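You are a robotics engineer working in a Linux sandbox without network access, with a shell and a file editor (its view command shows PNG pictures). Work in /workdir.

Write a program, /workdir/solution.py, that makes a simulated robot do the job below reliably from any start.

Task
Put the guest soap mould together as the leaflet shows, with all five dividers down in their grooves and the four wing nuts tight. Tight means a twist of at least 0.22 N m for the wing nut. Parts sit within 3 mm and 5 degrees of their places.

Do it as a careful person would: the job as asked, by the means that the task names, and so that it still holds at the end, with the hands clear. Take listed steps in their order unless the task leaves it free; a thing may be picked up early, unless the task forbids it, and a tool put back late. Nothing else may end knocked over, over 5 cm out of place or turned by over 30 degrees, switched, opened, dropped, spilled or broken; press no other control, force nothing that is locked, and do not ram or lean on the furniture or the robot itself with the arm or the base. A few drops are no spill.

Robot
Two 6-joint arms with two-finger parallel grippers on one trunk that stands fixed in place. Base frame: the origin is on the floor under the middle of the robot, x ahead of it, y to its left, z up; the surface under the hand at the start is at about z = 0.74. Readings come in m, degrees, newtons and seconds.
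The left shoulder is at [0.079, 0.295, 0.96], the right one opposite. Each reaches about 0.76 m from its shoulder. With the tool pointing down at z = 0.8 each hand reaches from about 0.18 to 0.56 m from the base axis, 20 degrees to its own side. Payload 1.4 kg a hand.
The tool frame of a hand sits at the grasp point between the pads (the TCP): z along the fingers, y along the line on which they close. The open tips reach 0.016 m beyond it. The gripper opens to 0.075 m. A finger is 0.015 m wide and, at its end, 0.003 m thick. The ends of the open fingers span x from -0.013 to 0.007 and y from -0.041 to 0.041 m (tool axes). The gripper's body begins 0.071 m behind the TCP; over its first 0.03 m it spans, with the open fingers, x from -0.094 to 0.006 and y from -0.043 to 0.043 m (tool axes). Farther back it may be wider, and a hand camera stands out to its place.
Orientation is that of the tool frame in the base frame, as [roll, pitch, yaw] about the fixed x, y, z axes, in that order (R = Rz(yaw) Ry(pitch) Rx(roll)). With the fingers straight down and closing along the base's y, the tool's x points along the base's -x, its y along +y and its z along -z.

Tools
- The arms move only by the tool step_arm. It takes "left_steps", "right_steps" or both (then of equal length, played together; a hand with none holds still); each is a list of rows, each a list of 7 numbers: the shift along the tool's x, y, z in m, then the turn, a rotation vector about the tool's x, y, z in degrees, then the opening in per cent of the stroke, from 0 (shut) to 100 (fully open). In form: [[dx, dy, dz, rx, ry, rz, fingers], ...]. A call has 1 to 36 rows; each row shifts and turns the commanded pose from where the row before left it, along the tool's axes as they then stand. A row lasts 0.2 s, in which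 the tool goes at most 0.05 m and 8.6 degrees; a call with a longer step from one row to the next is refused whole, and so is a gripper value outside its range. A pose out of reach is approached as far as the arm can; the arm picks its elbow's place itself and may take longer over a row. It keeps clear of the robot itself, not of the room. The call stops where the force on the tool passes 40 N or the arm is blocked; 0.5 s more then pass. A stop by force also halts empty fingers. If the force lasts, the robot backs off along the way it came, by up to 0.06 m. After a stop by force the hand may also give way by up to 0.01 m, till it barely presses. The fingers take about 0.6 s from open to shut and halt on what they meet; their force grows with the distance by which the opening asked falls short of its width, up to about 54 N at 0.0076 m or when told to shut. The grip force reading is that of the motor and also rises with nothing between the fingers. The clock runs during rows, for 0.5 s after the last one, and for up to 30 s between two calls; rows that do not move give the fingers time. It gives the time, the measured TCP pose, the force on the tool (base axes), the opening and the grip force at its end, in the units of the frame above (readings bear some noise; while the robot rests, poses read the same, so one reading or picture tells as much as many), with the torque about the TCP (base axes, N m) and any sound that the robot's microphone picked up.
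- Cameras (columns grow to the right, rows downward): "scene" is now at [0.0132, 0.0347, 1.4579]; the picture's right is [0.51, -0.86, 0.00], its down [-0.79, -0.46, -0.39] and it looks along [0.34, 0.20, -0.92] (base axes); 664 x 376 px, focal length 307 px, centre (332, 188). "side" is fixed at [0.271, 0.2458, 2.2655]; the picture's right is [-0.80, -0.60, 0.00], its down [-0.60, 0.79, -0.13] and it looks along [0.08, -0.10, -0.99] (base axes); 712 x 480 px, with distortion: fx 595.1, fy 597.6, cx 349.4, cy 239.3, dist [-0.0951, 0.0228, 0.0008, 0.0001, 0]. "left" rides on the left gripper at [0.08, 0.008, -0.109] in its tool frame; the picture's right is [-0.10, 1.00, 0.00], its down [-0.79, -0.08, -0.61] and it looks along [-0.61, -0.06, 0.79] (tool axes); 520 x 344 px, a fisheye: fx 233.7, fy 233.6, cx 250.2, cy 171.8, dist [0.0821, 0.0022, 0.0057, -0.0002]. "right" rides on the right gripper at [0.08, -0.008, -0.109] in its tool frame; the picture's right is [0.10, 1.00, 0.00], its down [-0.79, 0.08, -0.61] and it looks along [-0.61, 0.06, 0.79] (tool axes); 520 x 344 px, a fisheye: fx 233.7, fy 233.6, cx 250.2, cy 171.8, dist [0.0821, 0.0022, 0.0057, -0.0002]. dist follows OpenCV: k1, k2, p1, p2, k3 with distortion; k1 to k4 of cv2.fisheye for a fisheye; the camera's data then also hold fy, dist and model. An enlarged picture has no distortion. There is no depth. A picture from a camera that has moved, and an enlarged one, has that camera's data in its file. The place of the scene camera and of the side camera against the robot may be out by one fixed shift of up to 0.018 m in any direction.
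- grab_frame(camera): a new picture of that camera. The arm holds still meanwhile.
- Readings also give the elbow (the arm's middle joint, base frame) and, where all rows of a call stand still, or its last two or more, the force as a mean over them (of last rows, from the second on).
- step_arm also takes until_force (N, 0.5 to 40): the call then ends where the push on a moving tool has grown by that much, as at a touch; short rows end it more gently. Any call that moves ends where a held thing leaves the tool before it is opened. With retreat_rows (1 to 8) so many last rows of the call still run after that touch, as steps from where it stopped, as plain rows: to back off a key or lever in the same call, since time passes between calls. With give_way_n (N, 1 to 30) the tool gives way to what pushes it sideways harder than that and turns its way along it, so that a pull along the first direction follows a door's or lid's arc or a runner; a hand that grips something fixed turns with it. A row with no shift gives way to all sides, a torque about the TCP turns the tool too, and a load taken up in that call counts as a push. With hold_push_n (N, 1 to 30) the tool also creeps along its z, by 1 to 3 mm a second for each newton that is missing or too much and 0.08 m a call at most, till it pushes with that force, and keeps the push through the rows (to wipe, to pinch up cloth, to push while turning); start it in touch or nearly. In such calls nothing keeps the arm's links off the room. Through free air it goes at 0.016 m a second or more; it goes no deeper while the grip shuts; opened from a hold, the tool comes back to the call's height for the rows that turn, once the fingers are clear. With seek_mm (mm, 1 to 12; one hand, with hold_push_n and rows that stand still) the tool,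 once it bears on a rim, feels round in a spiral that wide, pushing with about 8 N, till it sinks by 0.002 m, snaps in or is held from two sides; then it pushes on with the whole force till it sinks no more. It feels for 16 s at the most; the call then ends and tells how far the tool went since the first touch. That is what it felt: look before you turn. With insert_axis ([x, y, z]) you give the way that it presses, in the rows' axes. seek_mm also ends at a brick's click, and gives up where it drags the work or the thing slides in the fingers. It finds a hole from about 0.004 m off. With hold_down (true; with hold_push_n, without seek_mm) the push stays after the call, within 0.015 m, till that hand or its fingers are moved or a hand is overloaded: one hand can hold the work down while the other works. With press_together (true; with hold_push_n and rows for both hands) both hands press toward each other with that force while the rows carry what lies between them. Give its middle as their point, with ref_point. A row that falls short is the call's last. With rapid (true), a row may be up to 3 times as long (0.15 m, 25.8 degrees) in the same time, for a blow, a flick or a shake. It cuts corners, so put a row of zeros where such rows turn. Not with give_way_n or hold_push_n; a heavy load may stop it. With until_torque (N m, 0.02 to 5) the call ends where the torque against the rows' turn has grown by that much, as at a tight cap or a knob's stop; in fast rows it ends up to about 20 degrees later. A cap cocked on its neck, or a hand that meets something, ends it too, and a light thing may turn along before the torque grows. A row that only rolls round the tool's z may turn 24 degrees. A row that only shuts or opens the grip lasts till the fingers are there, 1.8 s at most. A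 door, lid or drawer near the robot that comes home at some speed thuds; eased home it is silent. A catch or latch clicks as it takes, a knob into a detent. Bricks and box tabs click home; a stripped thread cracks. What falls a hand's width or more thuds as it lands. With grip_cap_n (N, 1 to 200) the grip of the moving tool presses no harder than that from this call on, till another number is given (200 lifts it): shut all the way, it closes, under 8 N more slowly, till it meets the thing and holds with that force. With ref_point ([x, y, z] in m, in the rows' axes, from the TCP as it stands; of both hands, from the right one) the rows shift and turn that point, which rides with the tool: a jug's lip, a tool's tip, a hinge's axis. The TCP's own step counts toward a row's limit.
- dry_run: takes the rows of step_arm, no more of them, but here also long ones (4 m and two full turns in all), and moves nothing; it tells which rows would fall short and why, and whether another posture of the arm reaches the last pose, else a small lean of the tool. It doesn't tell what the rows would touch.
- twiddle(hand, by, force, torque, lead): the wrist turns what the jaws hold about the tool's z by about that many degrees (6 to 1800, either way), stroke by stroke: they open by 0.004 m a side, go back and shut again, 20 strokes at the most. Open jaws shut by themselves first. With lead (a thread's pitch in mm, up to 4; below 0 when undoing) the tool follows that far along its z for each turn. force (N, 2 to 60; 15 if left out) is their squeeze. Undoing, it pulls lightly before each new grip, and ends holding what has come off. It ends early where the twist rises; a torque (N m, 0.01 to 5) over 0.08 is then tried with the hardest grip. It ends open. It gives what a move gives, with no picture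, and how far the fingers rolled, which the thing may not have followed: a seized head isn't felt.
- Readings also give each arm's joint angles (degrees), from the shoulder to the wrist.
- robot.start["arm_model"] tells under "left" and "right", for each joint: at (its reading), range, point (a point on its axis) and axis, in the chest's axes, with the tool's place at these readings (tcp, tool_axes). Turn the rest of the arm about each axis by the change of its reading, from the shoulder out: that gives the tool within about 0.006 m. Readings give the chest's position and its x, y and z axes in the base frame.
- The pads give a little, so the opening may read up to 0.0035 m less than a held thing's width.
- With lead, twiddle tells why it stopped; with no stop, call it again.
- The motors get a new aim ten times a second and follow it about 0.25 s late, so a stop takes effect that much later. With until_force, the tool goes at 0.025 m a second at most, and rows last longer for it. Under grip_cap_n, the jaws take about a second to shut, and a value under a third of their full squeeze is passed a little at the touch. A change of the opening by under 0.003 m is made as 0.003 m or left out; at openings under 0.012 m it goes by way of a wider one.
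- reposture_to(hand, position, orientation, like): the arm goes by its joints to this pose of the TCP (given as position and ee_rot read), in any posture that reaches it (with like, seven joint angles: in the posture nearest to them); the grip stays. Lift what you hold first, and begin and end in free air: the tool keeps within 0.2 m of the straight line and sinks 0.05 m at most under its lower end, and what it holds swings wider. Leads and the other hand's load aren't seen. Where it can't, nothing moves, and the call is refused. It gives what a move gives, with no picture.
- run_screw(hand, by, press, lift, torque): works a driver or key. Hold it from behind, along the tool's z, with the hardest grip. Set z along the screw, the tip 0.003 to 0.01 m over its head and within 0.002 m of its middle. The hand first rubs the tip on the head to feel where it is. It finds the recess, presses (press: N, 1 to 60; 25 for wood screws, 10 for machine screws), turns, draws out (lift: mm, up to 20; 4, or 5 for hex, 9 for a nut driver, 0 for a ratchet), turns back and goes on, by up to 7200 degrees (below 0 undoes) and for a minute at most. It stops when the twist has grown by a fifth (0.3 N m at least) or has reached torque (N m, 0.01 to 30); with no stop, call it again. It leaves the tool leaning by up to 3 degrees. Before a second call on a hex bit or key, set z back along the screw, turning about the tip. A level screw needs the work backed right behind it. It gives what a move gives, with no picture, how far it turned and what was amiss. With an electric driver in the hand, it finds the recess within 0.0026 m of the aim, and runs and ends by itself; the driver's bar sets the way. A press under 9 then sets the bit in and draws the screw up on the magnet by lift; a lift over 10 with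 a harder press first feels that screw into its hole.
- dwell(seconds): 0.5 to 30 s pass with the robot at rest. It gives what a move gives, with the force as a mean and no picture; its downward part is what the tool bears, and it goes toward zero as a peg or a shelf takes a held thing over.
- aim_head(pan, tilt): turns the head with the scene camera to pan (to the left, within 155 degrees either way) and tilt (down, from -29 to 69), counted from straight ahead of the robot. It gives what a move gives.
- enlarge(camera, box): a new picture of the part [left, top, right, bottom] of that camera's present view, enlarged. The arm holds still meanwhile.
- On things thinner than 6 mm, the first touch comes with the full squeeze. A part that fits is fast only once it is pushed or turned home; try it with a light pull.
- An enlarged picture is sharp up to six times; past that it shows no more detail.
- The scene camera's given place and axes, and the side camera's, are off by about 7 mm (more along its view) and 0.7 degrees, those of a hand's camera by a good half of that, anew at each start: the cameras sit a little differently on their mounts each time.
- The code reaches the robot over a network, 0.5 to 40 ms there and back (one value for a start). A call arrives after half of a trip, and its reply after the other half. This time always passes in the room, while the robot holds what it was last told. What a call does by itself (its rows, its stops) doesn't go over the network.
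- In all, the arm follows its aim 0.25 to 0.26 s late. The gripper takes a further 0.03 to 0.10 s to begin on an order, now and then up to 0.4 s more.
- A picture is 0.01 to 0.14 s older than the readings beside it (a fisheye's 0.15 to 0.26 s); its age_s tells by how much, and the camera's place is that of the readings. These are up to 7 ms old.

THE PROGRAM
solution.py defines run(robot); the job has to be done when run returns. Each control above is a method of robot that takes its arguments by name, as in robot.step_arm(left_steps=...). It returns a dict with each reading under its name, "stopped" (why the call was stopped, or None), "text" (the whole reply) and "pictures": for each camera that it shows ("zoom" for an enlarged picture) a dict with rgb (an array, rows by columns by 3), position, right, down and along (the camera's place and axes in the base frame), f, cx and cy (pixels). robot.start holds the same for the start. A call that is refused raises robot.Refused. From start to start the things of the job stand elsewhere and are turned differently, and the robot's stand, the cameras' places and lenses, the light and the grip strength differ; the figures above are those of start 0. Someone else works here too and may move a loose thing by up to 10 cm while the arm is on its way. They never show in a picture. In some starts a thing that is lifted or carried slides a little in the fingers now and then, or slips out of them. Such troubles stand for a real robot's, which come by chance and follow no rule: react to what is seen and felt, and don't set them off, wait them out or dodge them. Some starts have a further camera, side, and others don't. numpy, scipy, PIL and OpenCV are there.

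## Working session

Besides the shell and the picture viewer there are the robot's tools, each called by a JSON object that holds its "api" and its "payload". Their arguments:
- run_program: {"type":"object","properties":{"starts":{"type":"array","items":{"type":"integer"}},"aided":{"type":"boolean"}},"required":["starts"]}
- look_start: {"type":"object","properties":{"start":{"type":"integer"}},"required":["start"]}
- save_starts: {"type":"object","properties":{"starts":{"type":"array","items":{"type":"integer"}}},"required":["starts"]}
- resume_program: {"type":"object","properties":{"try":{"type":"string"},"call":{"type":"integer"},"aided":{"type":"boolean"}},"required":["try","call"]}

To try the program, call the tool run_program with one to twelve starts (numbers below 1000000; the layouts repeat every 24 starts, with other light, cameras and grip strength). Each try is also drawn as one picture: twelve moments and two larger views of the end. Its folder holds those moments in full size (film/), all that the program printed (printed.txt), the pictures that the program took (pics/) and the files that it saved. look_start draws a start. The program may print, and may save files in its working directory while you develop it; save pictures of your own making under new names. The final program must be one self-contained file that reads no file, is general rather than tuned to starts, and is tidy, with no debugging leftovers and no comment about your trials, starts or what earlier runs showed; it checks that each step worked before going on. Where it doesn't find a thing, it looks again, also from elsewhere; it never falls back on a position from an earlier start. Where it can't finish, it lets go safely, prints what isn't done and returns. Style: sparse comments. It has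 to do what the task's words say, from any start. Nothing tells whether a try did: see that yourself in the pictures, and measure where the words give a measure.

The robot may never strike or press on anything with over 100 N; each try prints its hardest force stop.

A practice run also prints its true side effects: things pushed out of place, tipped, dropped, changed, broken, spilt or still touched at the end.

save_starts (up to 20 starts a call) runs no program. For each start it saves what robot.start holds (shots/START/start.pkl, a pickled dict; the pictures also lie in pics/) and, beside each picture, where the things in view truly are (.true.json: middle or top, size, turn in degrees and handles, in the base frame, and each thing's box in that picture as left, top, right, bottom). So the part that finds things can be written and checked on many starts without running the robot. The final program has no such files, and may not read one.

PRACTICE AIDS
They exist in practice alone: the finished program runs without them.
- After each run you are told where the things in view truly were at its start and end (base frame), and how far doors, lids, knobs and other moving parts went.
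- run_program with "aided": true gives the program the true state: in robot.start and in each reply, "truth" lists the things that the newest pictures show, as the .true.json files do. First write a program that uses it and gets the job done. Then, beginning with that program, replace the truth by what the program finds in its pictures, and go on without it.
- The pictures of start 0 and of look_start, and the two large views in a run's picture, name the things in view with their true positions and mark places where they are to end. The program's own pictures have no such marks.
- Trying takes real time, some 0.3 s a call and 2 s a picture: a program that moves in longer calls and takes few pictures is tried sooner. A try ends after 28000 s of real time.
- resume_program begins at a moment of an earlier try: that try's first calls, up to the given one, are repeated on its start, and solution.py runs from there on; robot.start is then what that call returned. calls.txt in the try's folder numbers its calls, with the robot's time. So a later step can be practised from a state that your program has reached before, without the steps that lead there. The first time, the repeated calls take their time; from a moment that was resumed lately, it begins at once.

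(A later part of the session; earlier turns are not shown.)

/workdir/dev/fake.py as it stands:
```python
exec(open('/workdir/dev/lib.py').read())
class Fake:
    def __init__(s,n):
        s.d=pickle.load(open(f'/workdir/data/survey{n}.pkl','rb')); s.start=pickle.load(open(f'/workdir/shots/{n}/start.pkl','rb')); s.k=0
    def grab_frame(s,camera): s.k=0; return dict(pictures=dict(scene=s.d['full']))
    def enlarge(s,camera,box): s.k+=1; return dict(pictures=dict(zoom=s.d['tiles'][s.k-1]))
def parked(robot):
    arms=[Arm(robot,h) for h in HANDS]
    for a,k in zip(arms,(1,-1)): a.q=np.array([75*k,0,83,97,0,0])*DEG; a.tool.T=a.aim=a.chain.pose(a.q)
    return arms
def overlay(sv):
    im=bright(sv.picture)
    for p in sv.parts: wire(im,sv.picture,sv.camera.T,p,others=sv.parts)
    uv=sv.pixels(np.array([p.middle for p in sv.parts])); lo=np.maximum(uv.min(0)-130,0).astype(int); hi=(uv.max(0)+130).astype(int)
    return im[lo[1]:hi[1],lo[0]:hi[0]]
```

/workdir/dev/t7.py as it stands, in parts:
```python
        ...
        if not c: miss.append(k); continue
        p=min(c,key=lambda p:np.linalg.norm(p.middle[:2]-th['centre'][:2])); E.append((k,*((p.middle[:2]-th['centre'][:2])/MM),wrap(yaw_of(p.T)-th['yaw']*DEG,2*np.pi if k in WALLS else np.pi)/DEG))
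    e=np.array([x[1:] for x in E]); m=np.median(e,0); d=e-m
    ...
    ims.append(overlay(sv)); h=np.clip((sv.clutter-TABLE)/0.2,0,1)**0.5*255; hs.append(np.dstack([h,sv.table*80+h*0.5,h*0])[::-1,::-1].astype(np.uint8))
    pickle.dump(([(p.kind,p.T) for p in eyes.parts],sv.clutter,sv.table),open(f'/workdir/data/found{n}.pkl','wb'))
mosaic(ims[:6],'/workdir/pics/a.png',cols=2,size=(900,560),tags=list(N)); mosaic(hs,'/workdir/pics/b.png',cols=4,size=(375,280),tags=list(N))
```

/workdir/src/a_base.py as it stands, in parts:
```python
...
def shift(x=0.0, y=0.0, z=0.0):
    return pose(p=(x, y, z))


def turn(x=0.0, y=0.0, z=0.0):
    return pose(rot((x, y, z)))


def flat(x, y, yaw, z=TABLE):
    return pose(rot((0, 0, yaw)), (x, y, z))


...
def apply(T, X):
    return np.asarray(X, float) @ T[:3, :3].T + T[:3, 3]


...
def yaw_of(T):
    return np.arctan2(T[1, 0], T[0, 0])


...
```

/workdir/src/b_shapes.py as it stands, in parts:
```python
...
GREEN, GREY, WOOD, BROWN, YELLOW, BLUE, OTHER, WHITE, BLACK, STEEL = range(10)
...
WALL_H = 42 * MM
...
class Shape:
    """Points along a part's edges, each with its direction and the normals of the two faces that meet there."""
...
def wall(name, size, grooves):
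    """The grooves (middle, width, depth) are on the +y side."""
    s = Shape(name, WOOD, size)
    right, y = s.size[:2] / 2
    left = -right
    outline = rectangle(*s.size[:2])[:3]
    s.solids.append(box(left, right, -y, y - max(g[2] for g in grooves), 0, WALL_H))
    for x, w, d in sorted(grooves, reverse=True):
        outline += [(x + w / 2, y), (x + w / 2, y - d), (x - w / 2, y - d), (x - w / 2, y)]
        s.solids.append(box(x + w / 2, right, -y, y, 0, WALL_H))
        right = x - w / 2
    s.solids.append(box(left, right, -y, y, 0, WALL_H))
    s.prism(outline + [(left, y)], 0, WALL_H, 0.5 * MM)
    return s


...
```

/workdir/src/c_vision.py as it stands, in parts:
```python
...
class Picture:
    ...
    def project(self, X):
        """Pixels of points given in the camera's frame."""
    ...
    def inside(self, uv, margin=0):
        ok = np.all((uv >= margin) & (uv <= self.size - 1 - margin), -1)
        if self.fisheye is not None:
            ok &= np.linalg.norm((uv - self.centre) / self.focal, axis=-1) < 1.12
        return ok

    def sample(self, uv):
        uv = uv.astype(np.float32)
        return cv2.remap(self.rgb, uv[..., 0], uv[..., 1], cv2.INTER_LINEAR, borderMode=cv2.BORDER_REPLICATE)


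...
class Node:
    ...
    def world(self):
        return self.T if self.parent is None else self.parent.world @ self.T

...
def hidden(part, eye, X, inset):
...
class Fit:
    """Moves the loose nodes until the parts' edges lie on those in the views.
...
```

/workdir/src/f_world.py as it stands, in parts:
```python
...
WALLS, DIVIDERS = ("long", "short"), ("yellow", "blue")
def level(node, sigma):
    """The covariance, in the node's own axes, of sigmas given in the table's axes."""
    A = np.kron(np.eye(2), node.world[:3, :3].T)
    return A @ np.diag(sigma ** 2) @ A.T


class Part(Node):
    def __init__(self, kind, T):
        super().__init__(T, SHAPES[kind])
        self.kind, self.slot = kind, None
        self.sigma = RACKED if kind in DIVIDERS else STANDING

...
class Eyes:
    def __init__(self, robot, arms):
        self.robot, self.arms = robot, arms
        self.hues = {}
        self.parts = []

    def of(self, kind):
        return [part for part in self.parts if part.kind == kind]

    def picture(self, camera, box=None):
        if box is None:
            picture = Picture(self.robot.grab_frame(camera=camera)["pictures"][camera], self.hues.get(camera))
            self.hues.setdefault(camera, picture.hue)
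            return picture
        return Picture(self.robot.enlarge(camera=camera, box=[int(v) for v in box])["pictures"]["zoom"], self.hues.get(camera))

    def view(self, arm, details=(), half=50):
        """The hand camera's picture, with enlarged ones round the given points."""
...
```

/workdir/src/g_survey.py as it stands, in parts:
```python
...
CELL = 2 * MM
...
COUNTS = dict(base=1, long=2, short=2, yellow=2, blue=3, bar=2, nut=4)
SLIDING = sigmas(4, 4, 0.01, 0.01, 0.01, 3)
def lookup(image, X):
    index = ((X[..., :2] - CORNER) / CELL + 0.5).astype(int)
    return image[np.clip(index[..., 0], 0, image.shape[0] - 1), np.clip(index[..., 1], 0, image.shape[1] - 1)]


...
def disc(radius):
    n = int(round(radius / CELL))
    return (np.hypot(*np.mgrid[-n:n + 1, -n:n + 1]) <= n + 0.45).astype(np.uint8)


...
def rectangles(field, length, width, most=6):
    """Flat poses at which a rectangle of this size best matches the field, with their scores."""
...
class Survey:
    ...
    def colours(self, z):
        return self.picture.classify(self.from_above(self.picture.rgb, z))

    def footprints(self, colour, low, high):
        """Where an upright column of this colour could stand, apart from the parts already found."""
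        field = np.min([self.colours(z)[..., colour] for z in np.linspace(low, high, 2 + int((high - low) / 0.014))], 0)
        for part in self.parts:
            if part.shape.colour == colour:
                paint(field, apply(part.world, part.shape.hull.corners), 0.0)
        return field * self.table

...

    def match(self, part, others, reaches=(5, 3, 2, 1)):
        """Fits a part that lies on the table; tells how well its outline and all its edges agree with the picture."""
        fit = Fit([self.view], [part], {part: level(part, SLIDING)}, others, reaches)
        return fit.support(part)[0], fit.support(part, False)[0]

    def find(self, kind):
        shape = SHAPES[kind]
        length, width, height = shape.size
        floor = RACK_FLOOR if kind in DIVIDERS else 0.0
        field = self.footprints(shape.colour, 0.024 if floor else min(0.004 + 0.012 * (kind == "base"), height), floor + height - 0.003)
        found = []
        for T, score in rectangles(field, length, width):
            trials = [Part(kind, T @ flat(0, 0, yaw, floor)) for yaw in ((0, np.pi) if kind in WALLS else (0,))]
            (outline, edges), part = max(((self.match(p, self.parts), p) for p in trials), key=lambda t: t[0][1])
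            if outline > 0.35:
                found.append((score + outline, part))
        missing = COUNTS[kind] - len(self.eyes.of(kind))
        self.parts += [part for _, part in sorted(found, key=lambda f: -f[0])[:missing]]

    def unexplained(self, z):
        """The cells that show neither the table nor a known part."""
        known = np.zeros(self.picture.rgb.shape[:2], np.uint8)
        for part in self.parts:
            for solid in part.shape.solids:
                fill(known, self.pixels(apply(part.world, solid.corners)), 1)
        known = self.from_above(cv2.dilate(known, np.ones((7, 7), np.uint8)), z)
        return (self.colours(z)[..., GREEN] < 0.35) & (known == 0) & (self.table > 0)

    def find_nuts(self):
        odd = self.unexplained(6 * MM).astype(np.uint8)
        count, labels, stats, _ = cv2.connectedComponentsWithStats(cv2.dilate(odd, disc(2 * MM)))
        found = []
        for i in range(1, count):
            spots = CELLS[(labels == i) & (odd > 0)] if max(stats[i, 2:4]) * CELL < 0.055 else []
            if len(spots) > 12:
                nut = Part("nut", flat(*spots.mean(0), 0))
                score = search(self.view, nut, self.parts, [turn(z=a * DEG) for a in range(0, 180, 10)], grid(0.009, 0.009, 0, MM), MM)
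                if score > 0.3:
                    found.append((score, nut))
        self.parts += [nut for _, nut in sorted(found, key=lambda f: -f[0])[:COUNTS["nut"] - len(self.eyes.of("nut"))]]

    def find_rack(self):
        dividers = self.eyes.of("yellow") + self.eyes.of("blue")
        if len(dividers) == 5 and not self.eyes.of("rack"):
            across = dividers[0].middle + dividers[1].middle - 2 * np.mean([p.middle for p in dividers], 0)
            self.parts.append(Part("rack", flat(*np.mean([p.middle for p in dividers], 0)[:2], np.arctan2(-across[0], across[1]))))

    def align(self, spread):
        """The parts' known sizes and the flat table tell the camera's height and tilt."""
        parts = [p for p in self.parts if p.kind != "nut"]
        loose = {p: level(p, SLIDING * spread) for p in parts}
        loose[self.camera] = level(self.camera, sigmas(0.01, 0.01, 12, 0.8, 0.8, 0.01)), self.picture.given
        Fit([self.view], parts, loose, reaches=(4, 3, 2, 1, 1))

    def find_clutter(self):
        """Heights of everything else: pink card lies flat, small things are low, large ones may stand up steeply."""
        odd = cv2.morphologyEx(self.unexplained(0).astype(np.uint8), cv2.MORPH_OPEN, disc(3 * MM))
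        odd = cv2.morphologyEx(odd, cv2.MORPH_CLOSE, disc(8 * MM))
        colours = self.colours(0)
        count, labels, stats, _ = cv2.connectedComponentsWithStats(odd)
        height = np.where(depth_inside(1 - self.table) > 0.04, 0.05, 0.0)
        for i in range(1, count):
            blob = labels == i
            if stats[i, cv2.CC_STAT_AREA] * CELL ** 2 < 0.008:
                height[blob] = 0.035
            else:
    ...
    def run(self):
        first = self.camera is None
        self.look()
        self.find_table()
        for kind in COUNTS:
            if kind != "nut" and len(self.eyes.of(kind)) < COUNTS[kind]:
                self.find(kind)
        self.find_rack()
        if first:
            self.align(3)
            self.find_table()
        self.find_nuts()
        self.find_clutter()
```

View /workdir/pics/a.png

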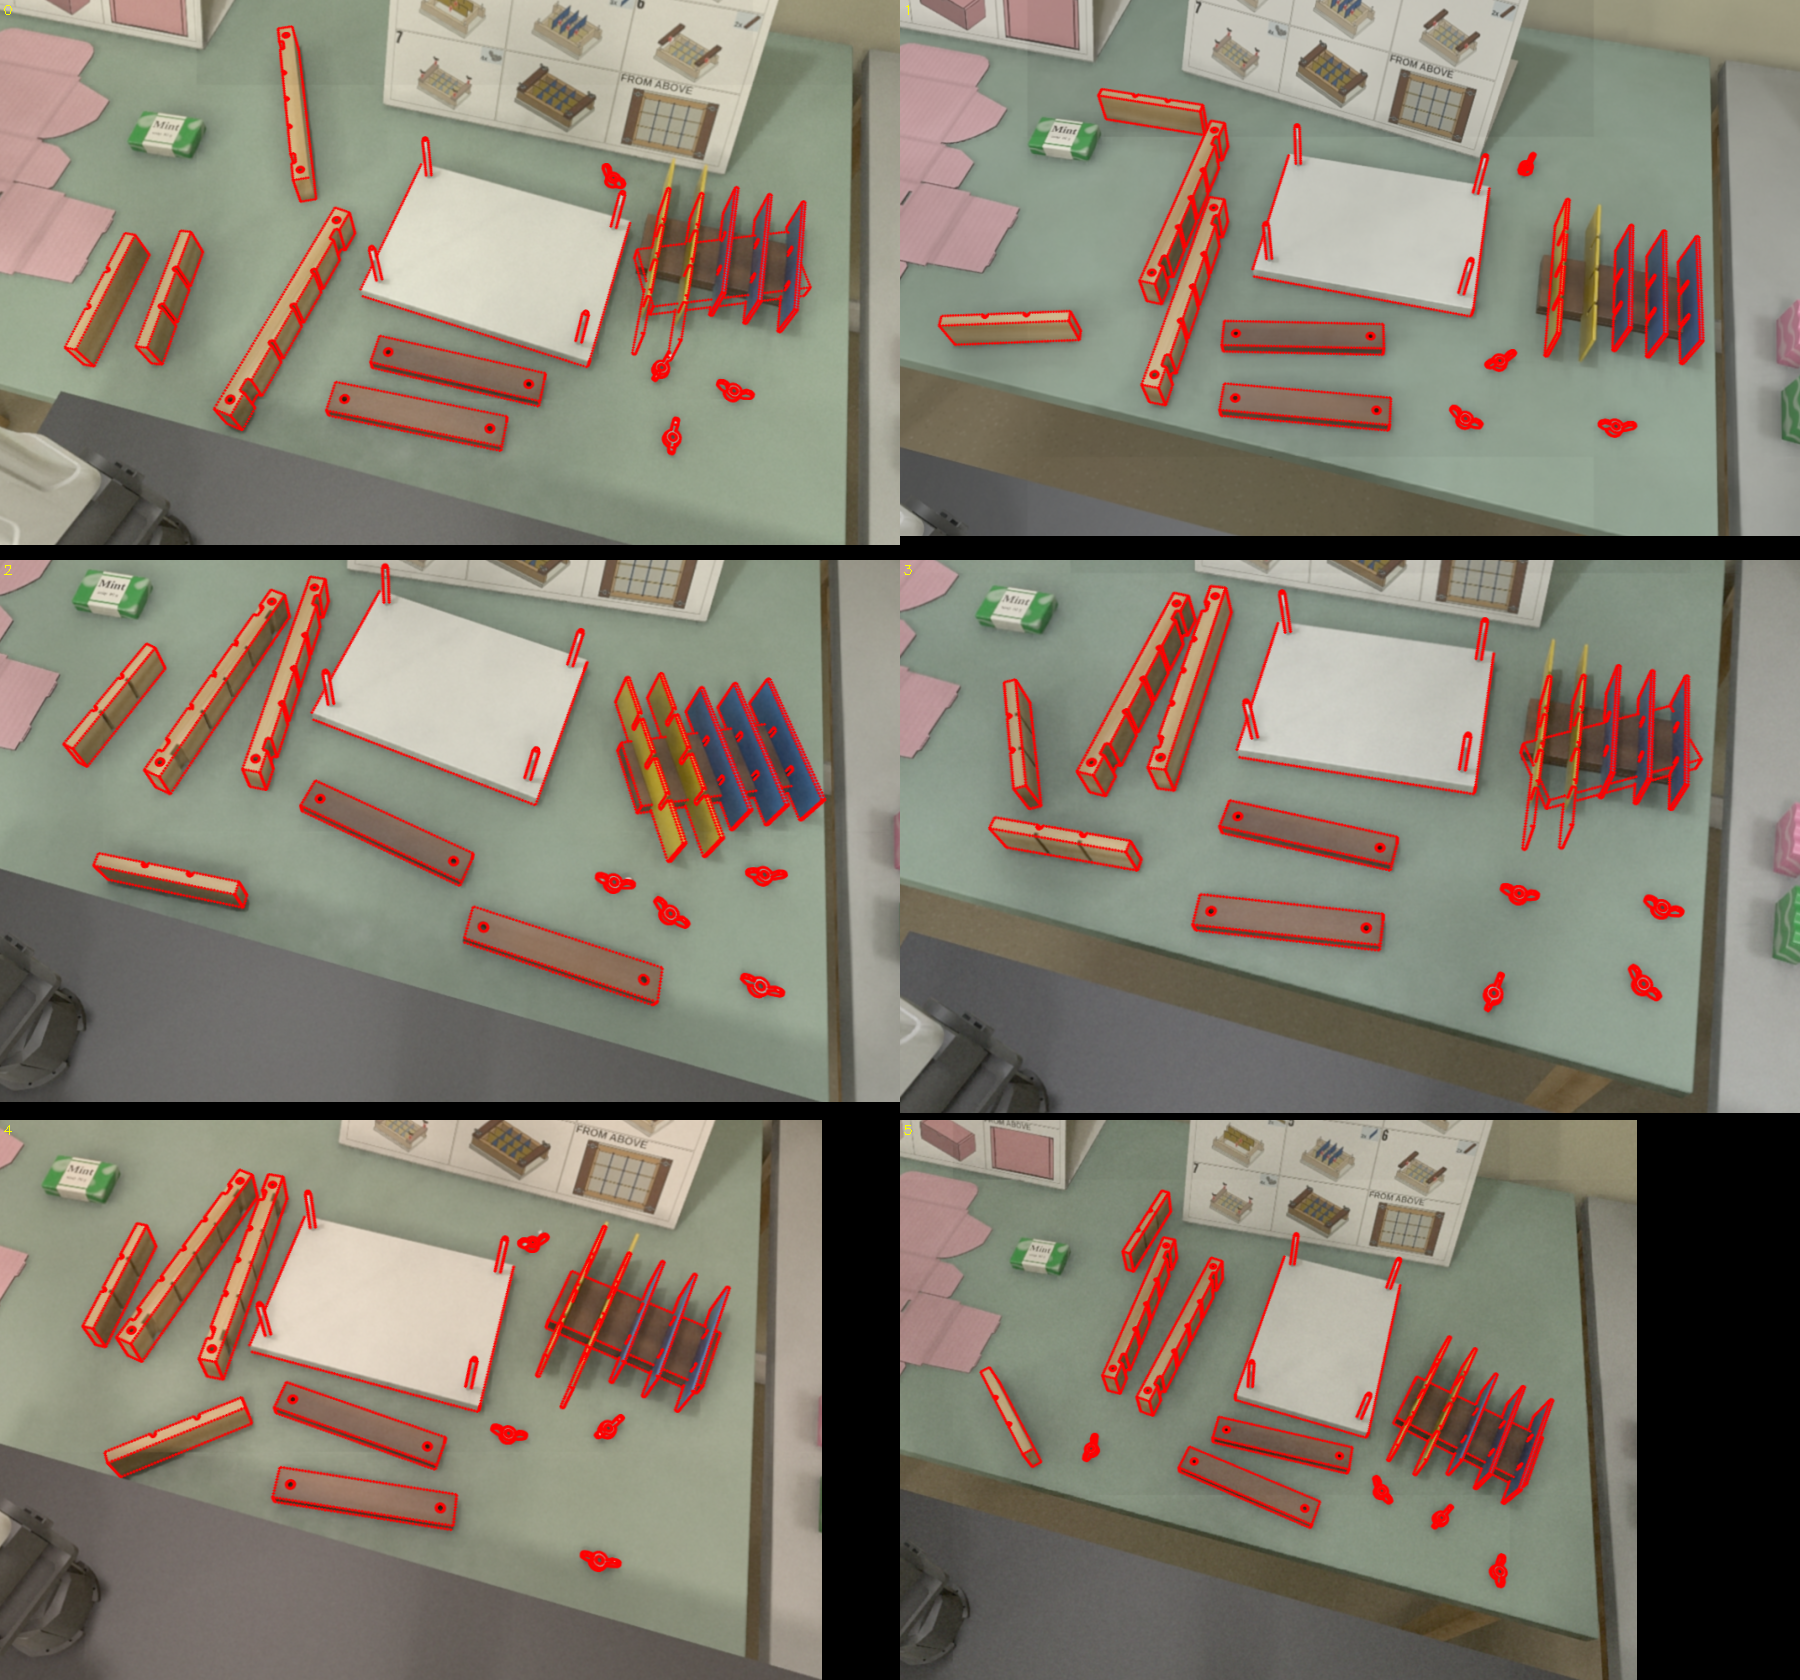

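View /workdir/pics/b.png

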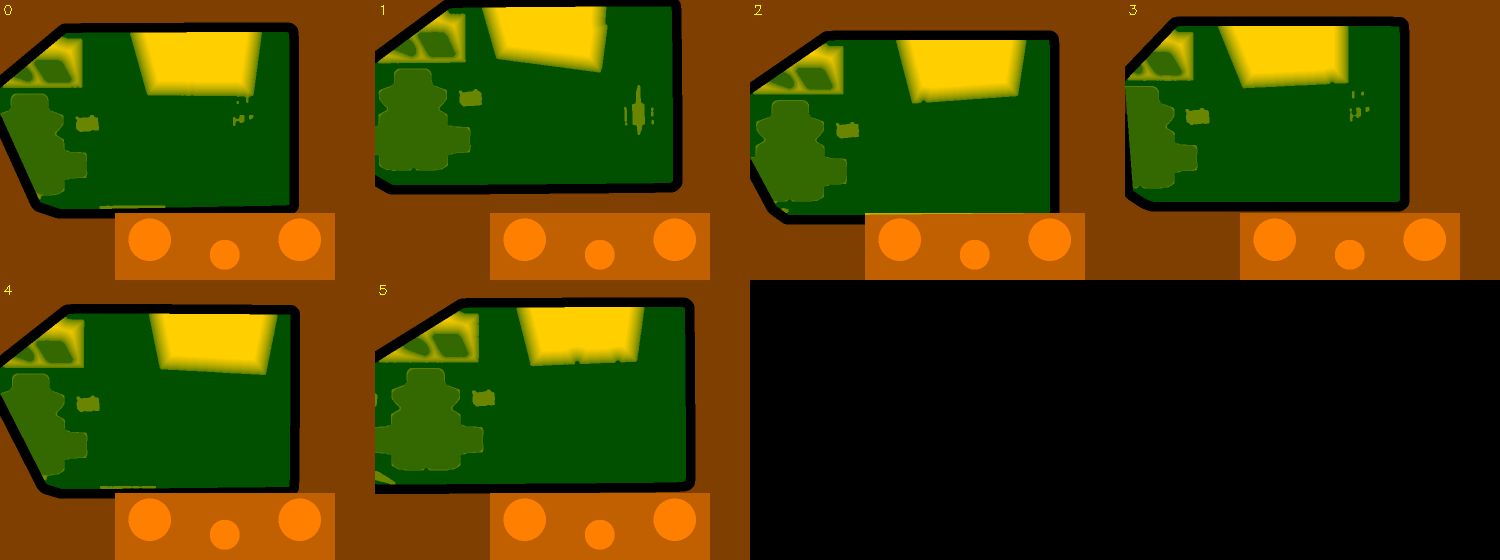

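```bash
cd /workdir; python3 - <<'E'
p='/workdir/src/b_shapes.py'; s=open(p).read()
s=s.replace('''    s = Shape(name, WOOD, size)
''','''    s = Shape(name, WOOD, size)
    s.grooves = np.array(grooves)
''')
open(p,'w').write(s)
p='/workdir/src/c_vision.py'; s=open(p).read()
s+='''

def groove_side(view, wall, others):
    """How much more the wall's top is notched on its grooved side than on the other, from -1 to 1."""
    picture, (x, w, d) = view.pictures[0], wall.shape.grooves.T
    contrast = []
    for side in (1, -1):
        spots = np.array([np.c_[x + k * (w / 2 + 3 * MM), side * (wall.shape.size[1] / 2 - 0.55 * d), np.full(len(x), WALL_H)] for k in (-1, 0, 1)])
        X = apply(wall.world, spots)
        uv = picture.project(apply(inv(view.camera.world), X))
        seen = picture.inside(uv, 2).all(0)
        for other in list(others) + view.hiding:
            if other is not wall:
                seen &= ~hidden(other, view.camera.world[:3, 3], X.reshape(-1, 3), -MM).reshape(3, -1).any(0)
        rgb = np.log(picture.sample(uv) + 10)
        contrast.append(np.where(seen, np.linalg.norm(rgb[::2] - rgb[1], axis=2).min(0), np.nan))
    both = np.isfinite(contrast).all(0)
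    a, b = np.array(contrast)[:, both].sum(1)
    return (a - b) / (a + b + 0.15)
'''
open(p,'w').write(s)
p='/workdir/src/g_survey.py'; s=open(p).read()
s=s.replace('''            trials = [Part(kind, T @ flat(0, 0, yaw, floor)) for yaw in ((0, np.pi) if kind in WALLS else (0,))]
            (outline, edges), part = max(((self.match(p, self.parts), p) for p in trials), key=lambda t: t[0][1])
            if outline > 0.35:
                found.append((score + outline, part))
''','''            part = Part(kind, T @ shift(z=floor))
            support = self.match(part)
            if kind in WALLS and groove_side(self.view, part, self.parts) < 0:
                part.T = part.T @ turn(z=np.pi)
            if support > 0.35:
                found.append((score + support, part))
''').replace('''    def match(self, part, others, reaches=(5, 3, 2, 1)):
        """Fits a part that lies on the table; tells how well its outline and all its edges agree with the picture."""
        fit = Fit([self.view], [part], {part: level(part, SLIDING)}, others, reaches)
        return fit.support(part)[0], fit.support(part, False)[0]
''','''    def match(self, part, reaches=(5, 3, 2, 1)):
        """Fits a part that lies on the table, and tells how well its outline agrees with the picture."""
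        return Fit([self.view], [part], {part: level(part, SLIDING)}, self.parts, reaches).support(part)[0]
''').replace('''        field = np.min([self.colours(z)[..., colour] for z in np.linspace(low, high, 2 + int((high - low) / 0.014))], 0)
        for part in self.parts:
            if part.shape.colour == colour:
''','''        colours = [YELLOW, WOOD] if colour == YELLOW else [colour]
        field = np.min([self.colours(z)[..., colours].sum(-1) for z in np.linspace(low, high, 2 + int((high - low) / 0.014))], 0)
        for part in self.parts:
            if part.shape.colour in colours:
''')
open(p,'w').write(s)
p='/workdir/dev/t7.py'; s=open(p).read()
s=s.replace("'cam',","'grooves',np.array([groove_side(sv.view,p,eyes.parts) for p in eyes.parts if p.kind in WALLS]),'cam',")
open(p,'w').write(s)
E
(python3 dev/t7.py 0 1 2 3 4 5 6 7 8 9 10 11 > /tmp/a.txt & python3 dev/t7.py 12 13 14 15 16 17 18 19 20 21 22 23 > /tmp/b.txt; wait); cat /tmp/a.txt /tmp/b.txt
```

```text
0 11.2s n 17 miss [] off [ 9.46 -9.07  0.31] bad [] grooves [0.94 0.97 0.83 0.95] cam [0.28 0.45] 5
1 9.1s n 17 miss [] off [13.76  7.48  0.33] bad [] grooves [0.97 0.97 0.85 0.92] cam [0.25 0.35] 9
2 8.9s n 17 miss [] off [-17.84   0.2   -0.07] bad [('nut', 0, 0, -14)] grooves [0.96 0.97 0.96 0.94] cam [ 0.61 -0.25] 19
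3 11.6s n 17 miss [] off [-13.28  -1.76  -0.31] bad [] grooves [0.93 0.97 0.95 0.94] cam [-0.13 -0.2 ] 2
4 9.7s n 17 miss [] off [  4.42 -10.34  -0.45] bad [('nut', 0, -2, -29)] grooves [0.96 0.96 0.95 0.91] cam [-0.44  0.19] 23
5 10.5s n 17 miss [] off [-18.68   5.55   0.15] bad [] grooves [0.95 0.96 0.92 0.92] cam [-0.22 -0.52] -6
6 12.0s n 17 miss [] off [ -9.91 -10.36   0.33] bad [('yellow', -6, 0, 0)] grooves [0.95 0.96 0.96 0.91] cam [ 0.27 -0.1 ] 11
7 14.2s n 17 miss ['yellow'] off [ 3.35 -0.33 -0.67] bad [('nut', -1, -1, 15)] grooves [0.95 0.96 0.9  0.86] cam [-0.5   0.26] 3
8 14.1s n 17 miss [] off [-8.19 -5.68 -0.17] bad [('short', 6, 2, -1)] grooves [0.96 0.96 0.89 0.89] cam [ 0.69 -0.23] 20
9 14.9s n 16 miss ['nut'] off [ 9.61  4.39 -0.05] bad [] grooves [0.95 0.93 0.78 0.91] cam [-0.3  0.3] 13
10 14.1s n 15 miss ['blue'] off [11.04  6.7   0.18] bad [] grooves [0.95 0.95 0.94 0.96] cam [0.16 0.14] -4
11 13.8s n 17 miss [] off [-15.53   1.76   0.52] bad [] grooves [0.95 0.96 0.94 0.94] cam [0.29 0.07] -9
12 11.5s n 16 miss ['nut'] off [  9.86 -12.79   0.11] bad [] grooves [0.95 0.96 0.91 0.94] cam [-0.03  0.12] 16
13 9.0s n 17 miss [] off [13.15  6.68  0.35] bad [] grooves [0.95 0.94 0.81 0.87] cam [-0.09 -0.45] 23
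14 9.4s n 17 miss [] off [-7.01 -3.07 -0.31] bad [('short', 6, 0, 0)] grooves [0.91 0.97 0.92 0.88] cam [-0.17  0.  ] 8
15 12.9s n 17 miss [] off [-11.9   -6.32   0.02] bad [] grooves [0.93 0.93 0.93 0.93] cam [0.07 0.3 ] 13
16 9.9s n 17 miss [] off [13.49  3.59  0.43] bad [] grooves [0.97 0.95 0.93 0.96] cam [-0.25  0.45] 7
17 10.5s n 17 miss [] off [ 0.43 -7.55 -0.27] bad [] grooves [0.97 0.97 0.93 0.82] cam [ 0.21 -0.32] 7
18 10.7s n 17 miss [] off [ 0.33 -1.43 -0.35] bad [] grooves [0.97 0.95 0.92 0.85] cam [ 0.58 -0.32] 7
19 12.0s n 17 miss [] off [-6.71 -2.78  0.47] bad [('blue', 35, 2, 0), ('nut', 0, -1, 29)] grooves [0.96 0.96 0.86 0.9 ] cam [-0.48  0.45] 21
20 13.4s n 17 miss [] off [ 3.86  0.18 -0.03] bad [('nut', -1, -2, 17)] grooves [0.89 0.96 0.95 0.82] cam [-0.13  0.02] 15
21 15.3s n 17 miss [] off [-16.51   4.2   -0.45] bad [('yellow', -8, 0, 0), ('blue', 38, -8, 0), ('blue', 36, -8, 0)] grooves [0.97 0.96 0.91 0.81] cam [-0.17  0.05] 3
22 14.8s n 16 miss ['nut'] off [-11.45 -11.49   0.  ] bad [] grooves [0.97 0.96 0.95 0.94] cam [-0.02 -0.31] -2
23 14.8s n 17 miss [] off [-8.94  1.7  -0.1 ] bad [] grooves [0.97 0.96 0.93 0.93] cam [-0.14 -0.04] -12
```

```bash
cd /workdir; python3 - <<'E'
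p='/workdir/src/g_survey.py'; s=open(p).read()
a=s.index('    def find_rack(self):'); b=s.index('    def align(self')
s=s[:a]+'''    def find_rack(self):
        """Any one divider suggests places for the full rack; the best of them is fitted with all five."""
        kinds = ["yellow"] * 2 + ["blue"] * 3
        ys = RACK_PITCH * np.arange(2, -3, -1)
        fields = {kind: self.footprints(SHAPES[kind].colour, 0.024, 0.053) for kind in DIVIDERS}
        guesses = np.array([T @ turn(z=flip) @ shift(x, -y) for kind, field in fields.items()
                            for T, _ in rectangles(field, *SHAPES[kind].size[:2], 3) for flip in (0, np.pi)
                            for y in ys for x in np.arange(-25, 26) * CELL])
        if not len(guesses):
            return
        rows = [(cv2.dilate(fields[kind], disc(CELL)), SHAPES[kind].size[0] / 2, y) for kind, y in zip(kinds, ys)]
        rows += [(self.colours(0.019)[..., BROWN], 0.035, y - RACK_PITCH / 2) for y in ys[:4]]
        score = 0
        for field, half, y in rows:
            xs = np.r_[np.linspace(-1, 1, 16) * (half - 0.002), np.outer((-1, 1), half + np.array([4, 8, 12]) * MM).ravel()]
            X = guesses[:, None, :3, 3] + np.c_[xs, 0 * xs + y, 0 * xs] @ guesses[:, :3, :3].swapaxes(1, 2)
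            score = score + lookup(field, X) @ np.r_[[1 / 16] * 16, [-0.1] * 6]
        if score.max() > 2.5:
            rack = Part("rack", guesses[score.argmax()])
            group = [rack] + [Part(kind, shift(0, y, RACK_FLOOR), rack) for kind, y in zip(kinds, ys)]
            Fit([self.view], group, {rack: SLIDING}, self.parts, (5, 3, 2, 1))
            self.parts += group

'''+s[b:]
a=s.index('    def find(self, kind):'); b=s.index('    def unexplained')
s=s[:a]+'''    def find(self, kind):
        shape = SHAPES[kind]
        length, width, height = shape.size
        field = self.footprints(shape.colour, height - 0.003 if kind == "base" else 0.004, height - 0.003)
        found = []
        for T, score in rectangles(field, length, width):
            part = Part(kind, T)
            support = self.match(part)
            if kind in WALLS and groove_side(self.view, part, self.parts) < 0:
                part.T = part.T @ turn(z=np.pi)
            if support > 0.35:
                found.append((score + support, part))
        missing = COUNTS[kind] - len(self.eyes.of(kind))
        self.parts += [part for _, part in sorted(found, key=lambda f: -f[0])[:missing]]

'''+s[b:]
s=s.replace('''            if kind != "nut" and len(self.eyes.of(kind)) < COUNTS[kind]:
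                self.find(kind)
        self.find_rack()
''','''            if kind not in ("nut", *DIVIDERS) and len(self.eyes.of(kind)) < COUNTS[kind]:
                self.find(kind)
        if not self.eyes.of("rack"):
            self.find_rack()
''').replace("loose = {p: level(p, SLIDING * spread) for p in parts}","loose = {p: level(p, SLIDING * (0.3 if p.parent else 3)) for p in parts}").replace("def align(self, spread)","def align(self)").replace("self.align(3)","self.align()")
s=s.replace("                if score > 0.3:","                print('   nut',spots.mean(0),len(spots),score)\n                if score > 0.3:")
open(p,'w').write(s)
p='/workdir/src/f_world.py'; s=open(p).read()
s=s.replace('''    def __init__(self, kind, T):
        super().__init__(T, SHAPES[kind])''','''    def __init__(self, kind, T, parent=None):
        super().__init__(T, SHAPES[kind], parent)''')
open(p,'w').write(s)
p='/workdir/dev/t7.py'; s=open(p).read()
s=s.replace("yaw_of(p.T)","yaw_of(p.world)").replace("(p.kind,p.T)","(p.kind,p.world)").replace("'grooves',np.array([groove_side(sv.view,p,eyes.parts) for p in eyes.parts if p.kind in WALLS]),","")
open(p,'w').write(s)
E
python3 dev/t7.py 9 12 22 19 21 4
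```

```text
   nut [ 0.23 -0.15] 15 0.16335853852504567
   nut [0.24 0.22] 15 0.19446863444793375
   nut [ 0.29 -0.2 ] 59 0.42357619619917086
   nut [ 0.31 -0.12] 64 0.4087222822737387
   nut [ 0.34 -0.05] 66 0.418138467574772
   nut [ 0.74 -0.11] 66 0.2921886795188327
9 14.5s n 16 miss ['nut'] off [10.19  3.82 -0.04] bad [] cam [-0.34  0.27] 13
   nut [ 0.3  -0.02] 65 0.38816068539926546
   nut [ 0.41 -0.14] 64 0.31719344124453946
   nut [ 0.43 -0.09] 63 0.4162460216646369
   nut [ 0.68 -0.09] 62 0.29180992790472843
12 11.1s n 16 miss ['nut'] off [ 10.55 -13.22   0.11] bad [] cam [-0.06  0.08] 16
   nut [ 0.32 -0.13] 59 0.41134417435409615
   nut [ 0.32 -0.  ] 63 0.41384692990574534
   nut [ 0.4  -0.09] 60 0.4590503731443889
   nut [0.61 0.04] 19 0.2842696968402435
22 11.2s n 16 miss ['nut'] off [-10.86 -11.65   0.  ] bad [] cam [-0.03 -0.33] -2
   nut [0.22 0.16] 75 0.42676586160969177
   nut [ 0.24 -0.05] 65 0.4119399542399185
   nut [ 0.29 -0.09] 58 0.3838794603689351
   nut [0.63 0.04] 53 0.3998068880767788
19 10.5s n 17 miss [] off [-6.35 -3.34  0.48] bad [('nut', 1, -1, 29)] cam [-0.52  0.43] 21
   nut [0.31 0.02] 62 0.45584003238657334
   nut [0.36 0.04] 71 0.478306509963496
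   nut [ 0.38 -0.19] 65 0.41993246023578906
   nut [ 0.42 -0.11] 59 0.4387044582986426
21 9.3s n 17 miss [] off [-15.91   2.85  -0.53] bad [] cam [-0.25 -0.03] 2
   nut [ 0.24 -0.13] 64 0.42164362962809676
   nut [ 0.34 -0.02] 67 0.40583732056026467
   nut [ 0.37 -0.12] 68 0.453414882057283
   nut [ 0.58 -0.01] 74 0.3345131303222396
4 10.0s n 17 miss [] off [  5.77 -11.13  -0.43] bad [('nut', 0, -2, -29)] cam [-0.5   0.09] 22
```

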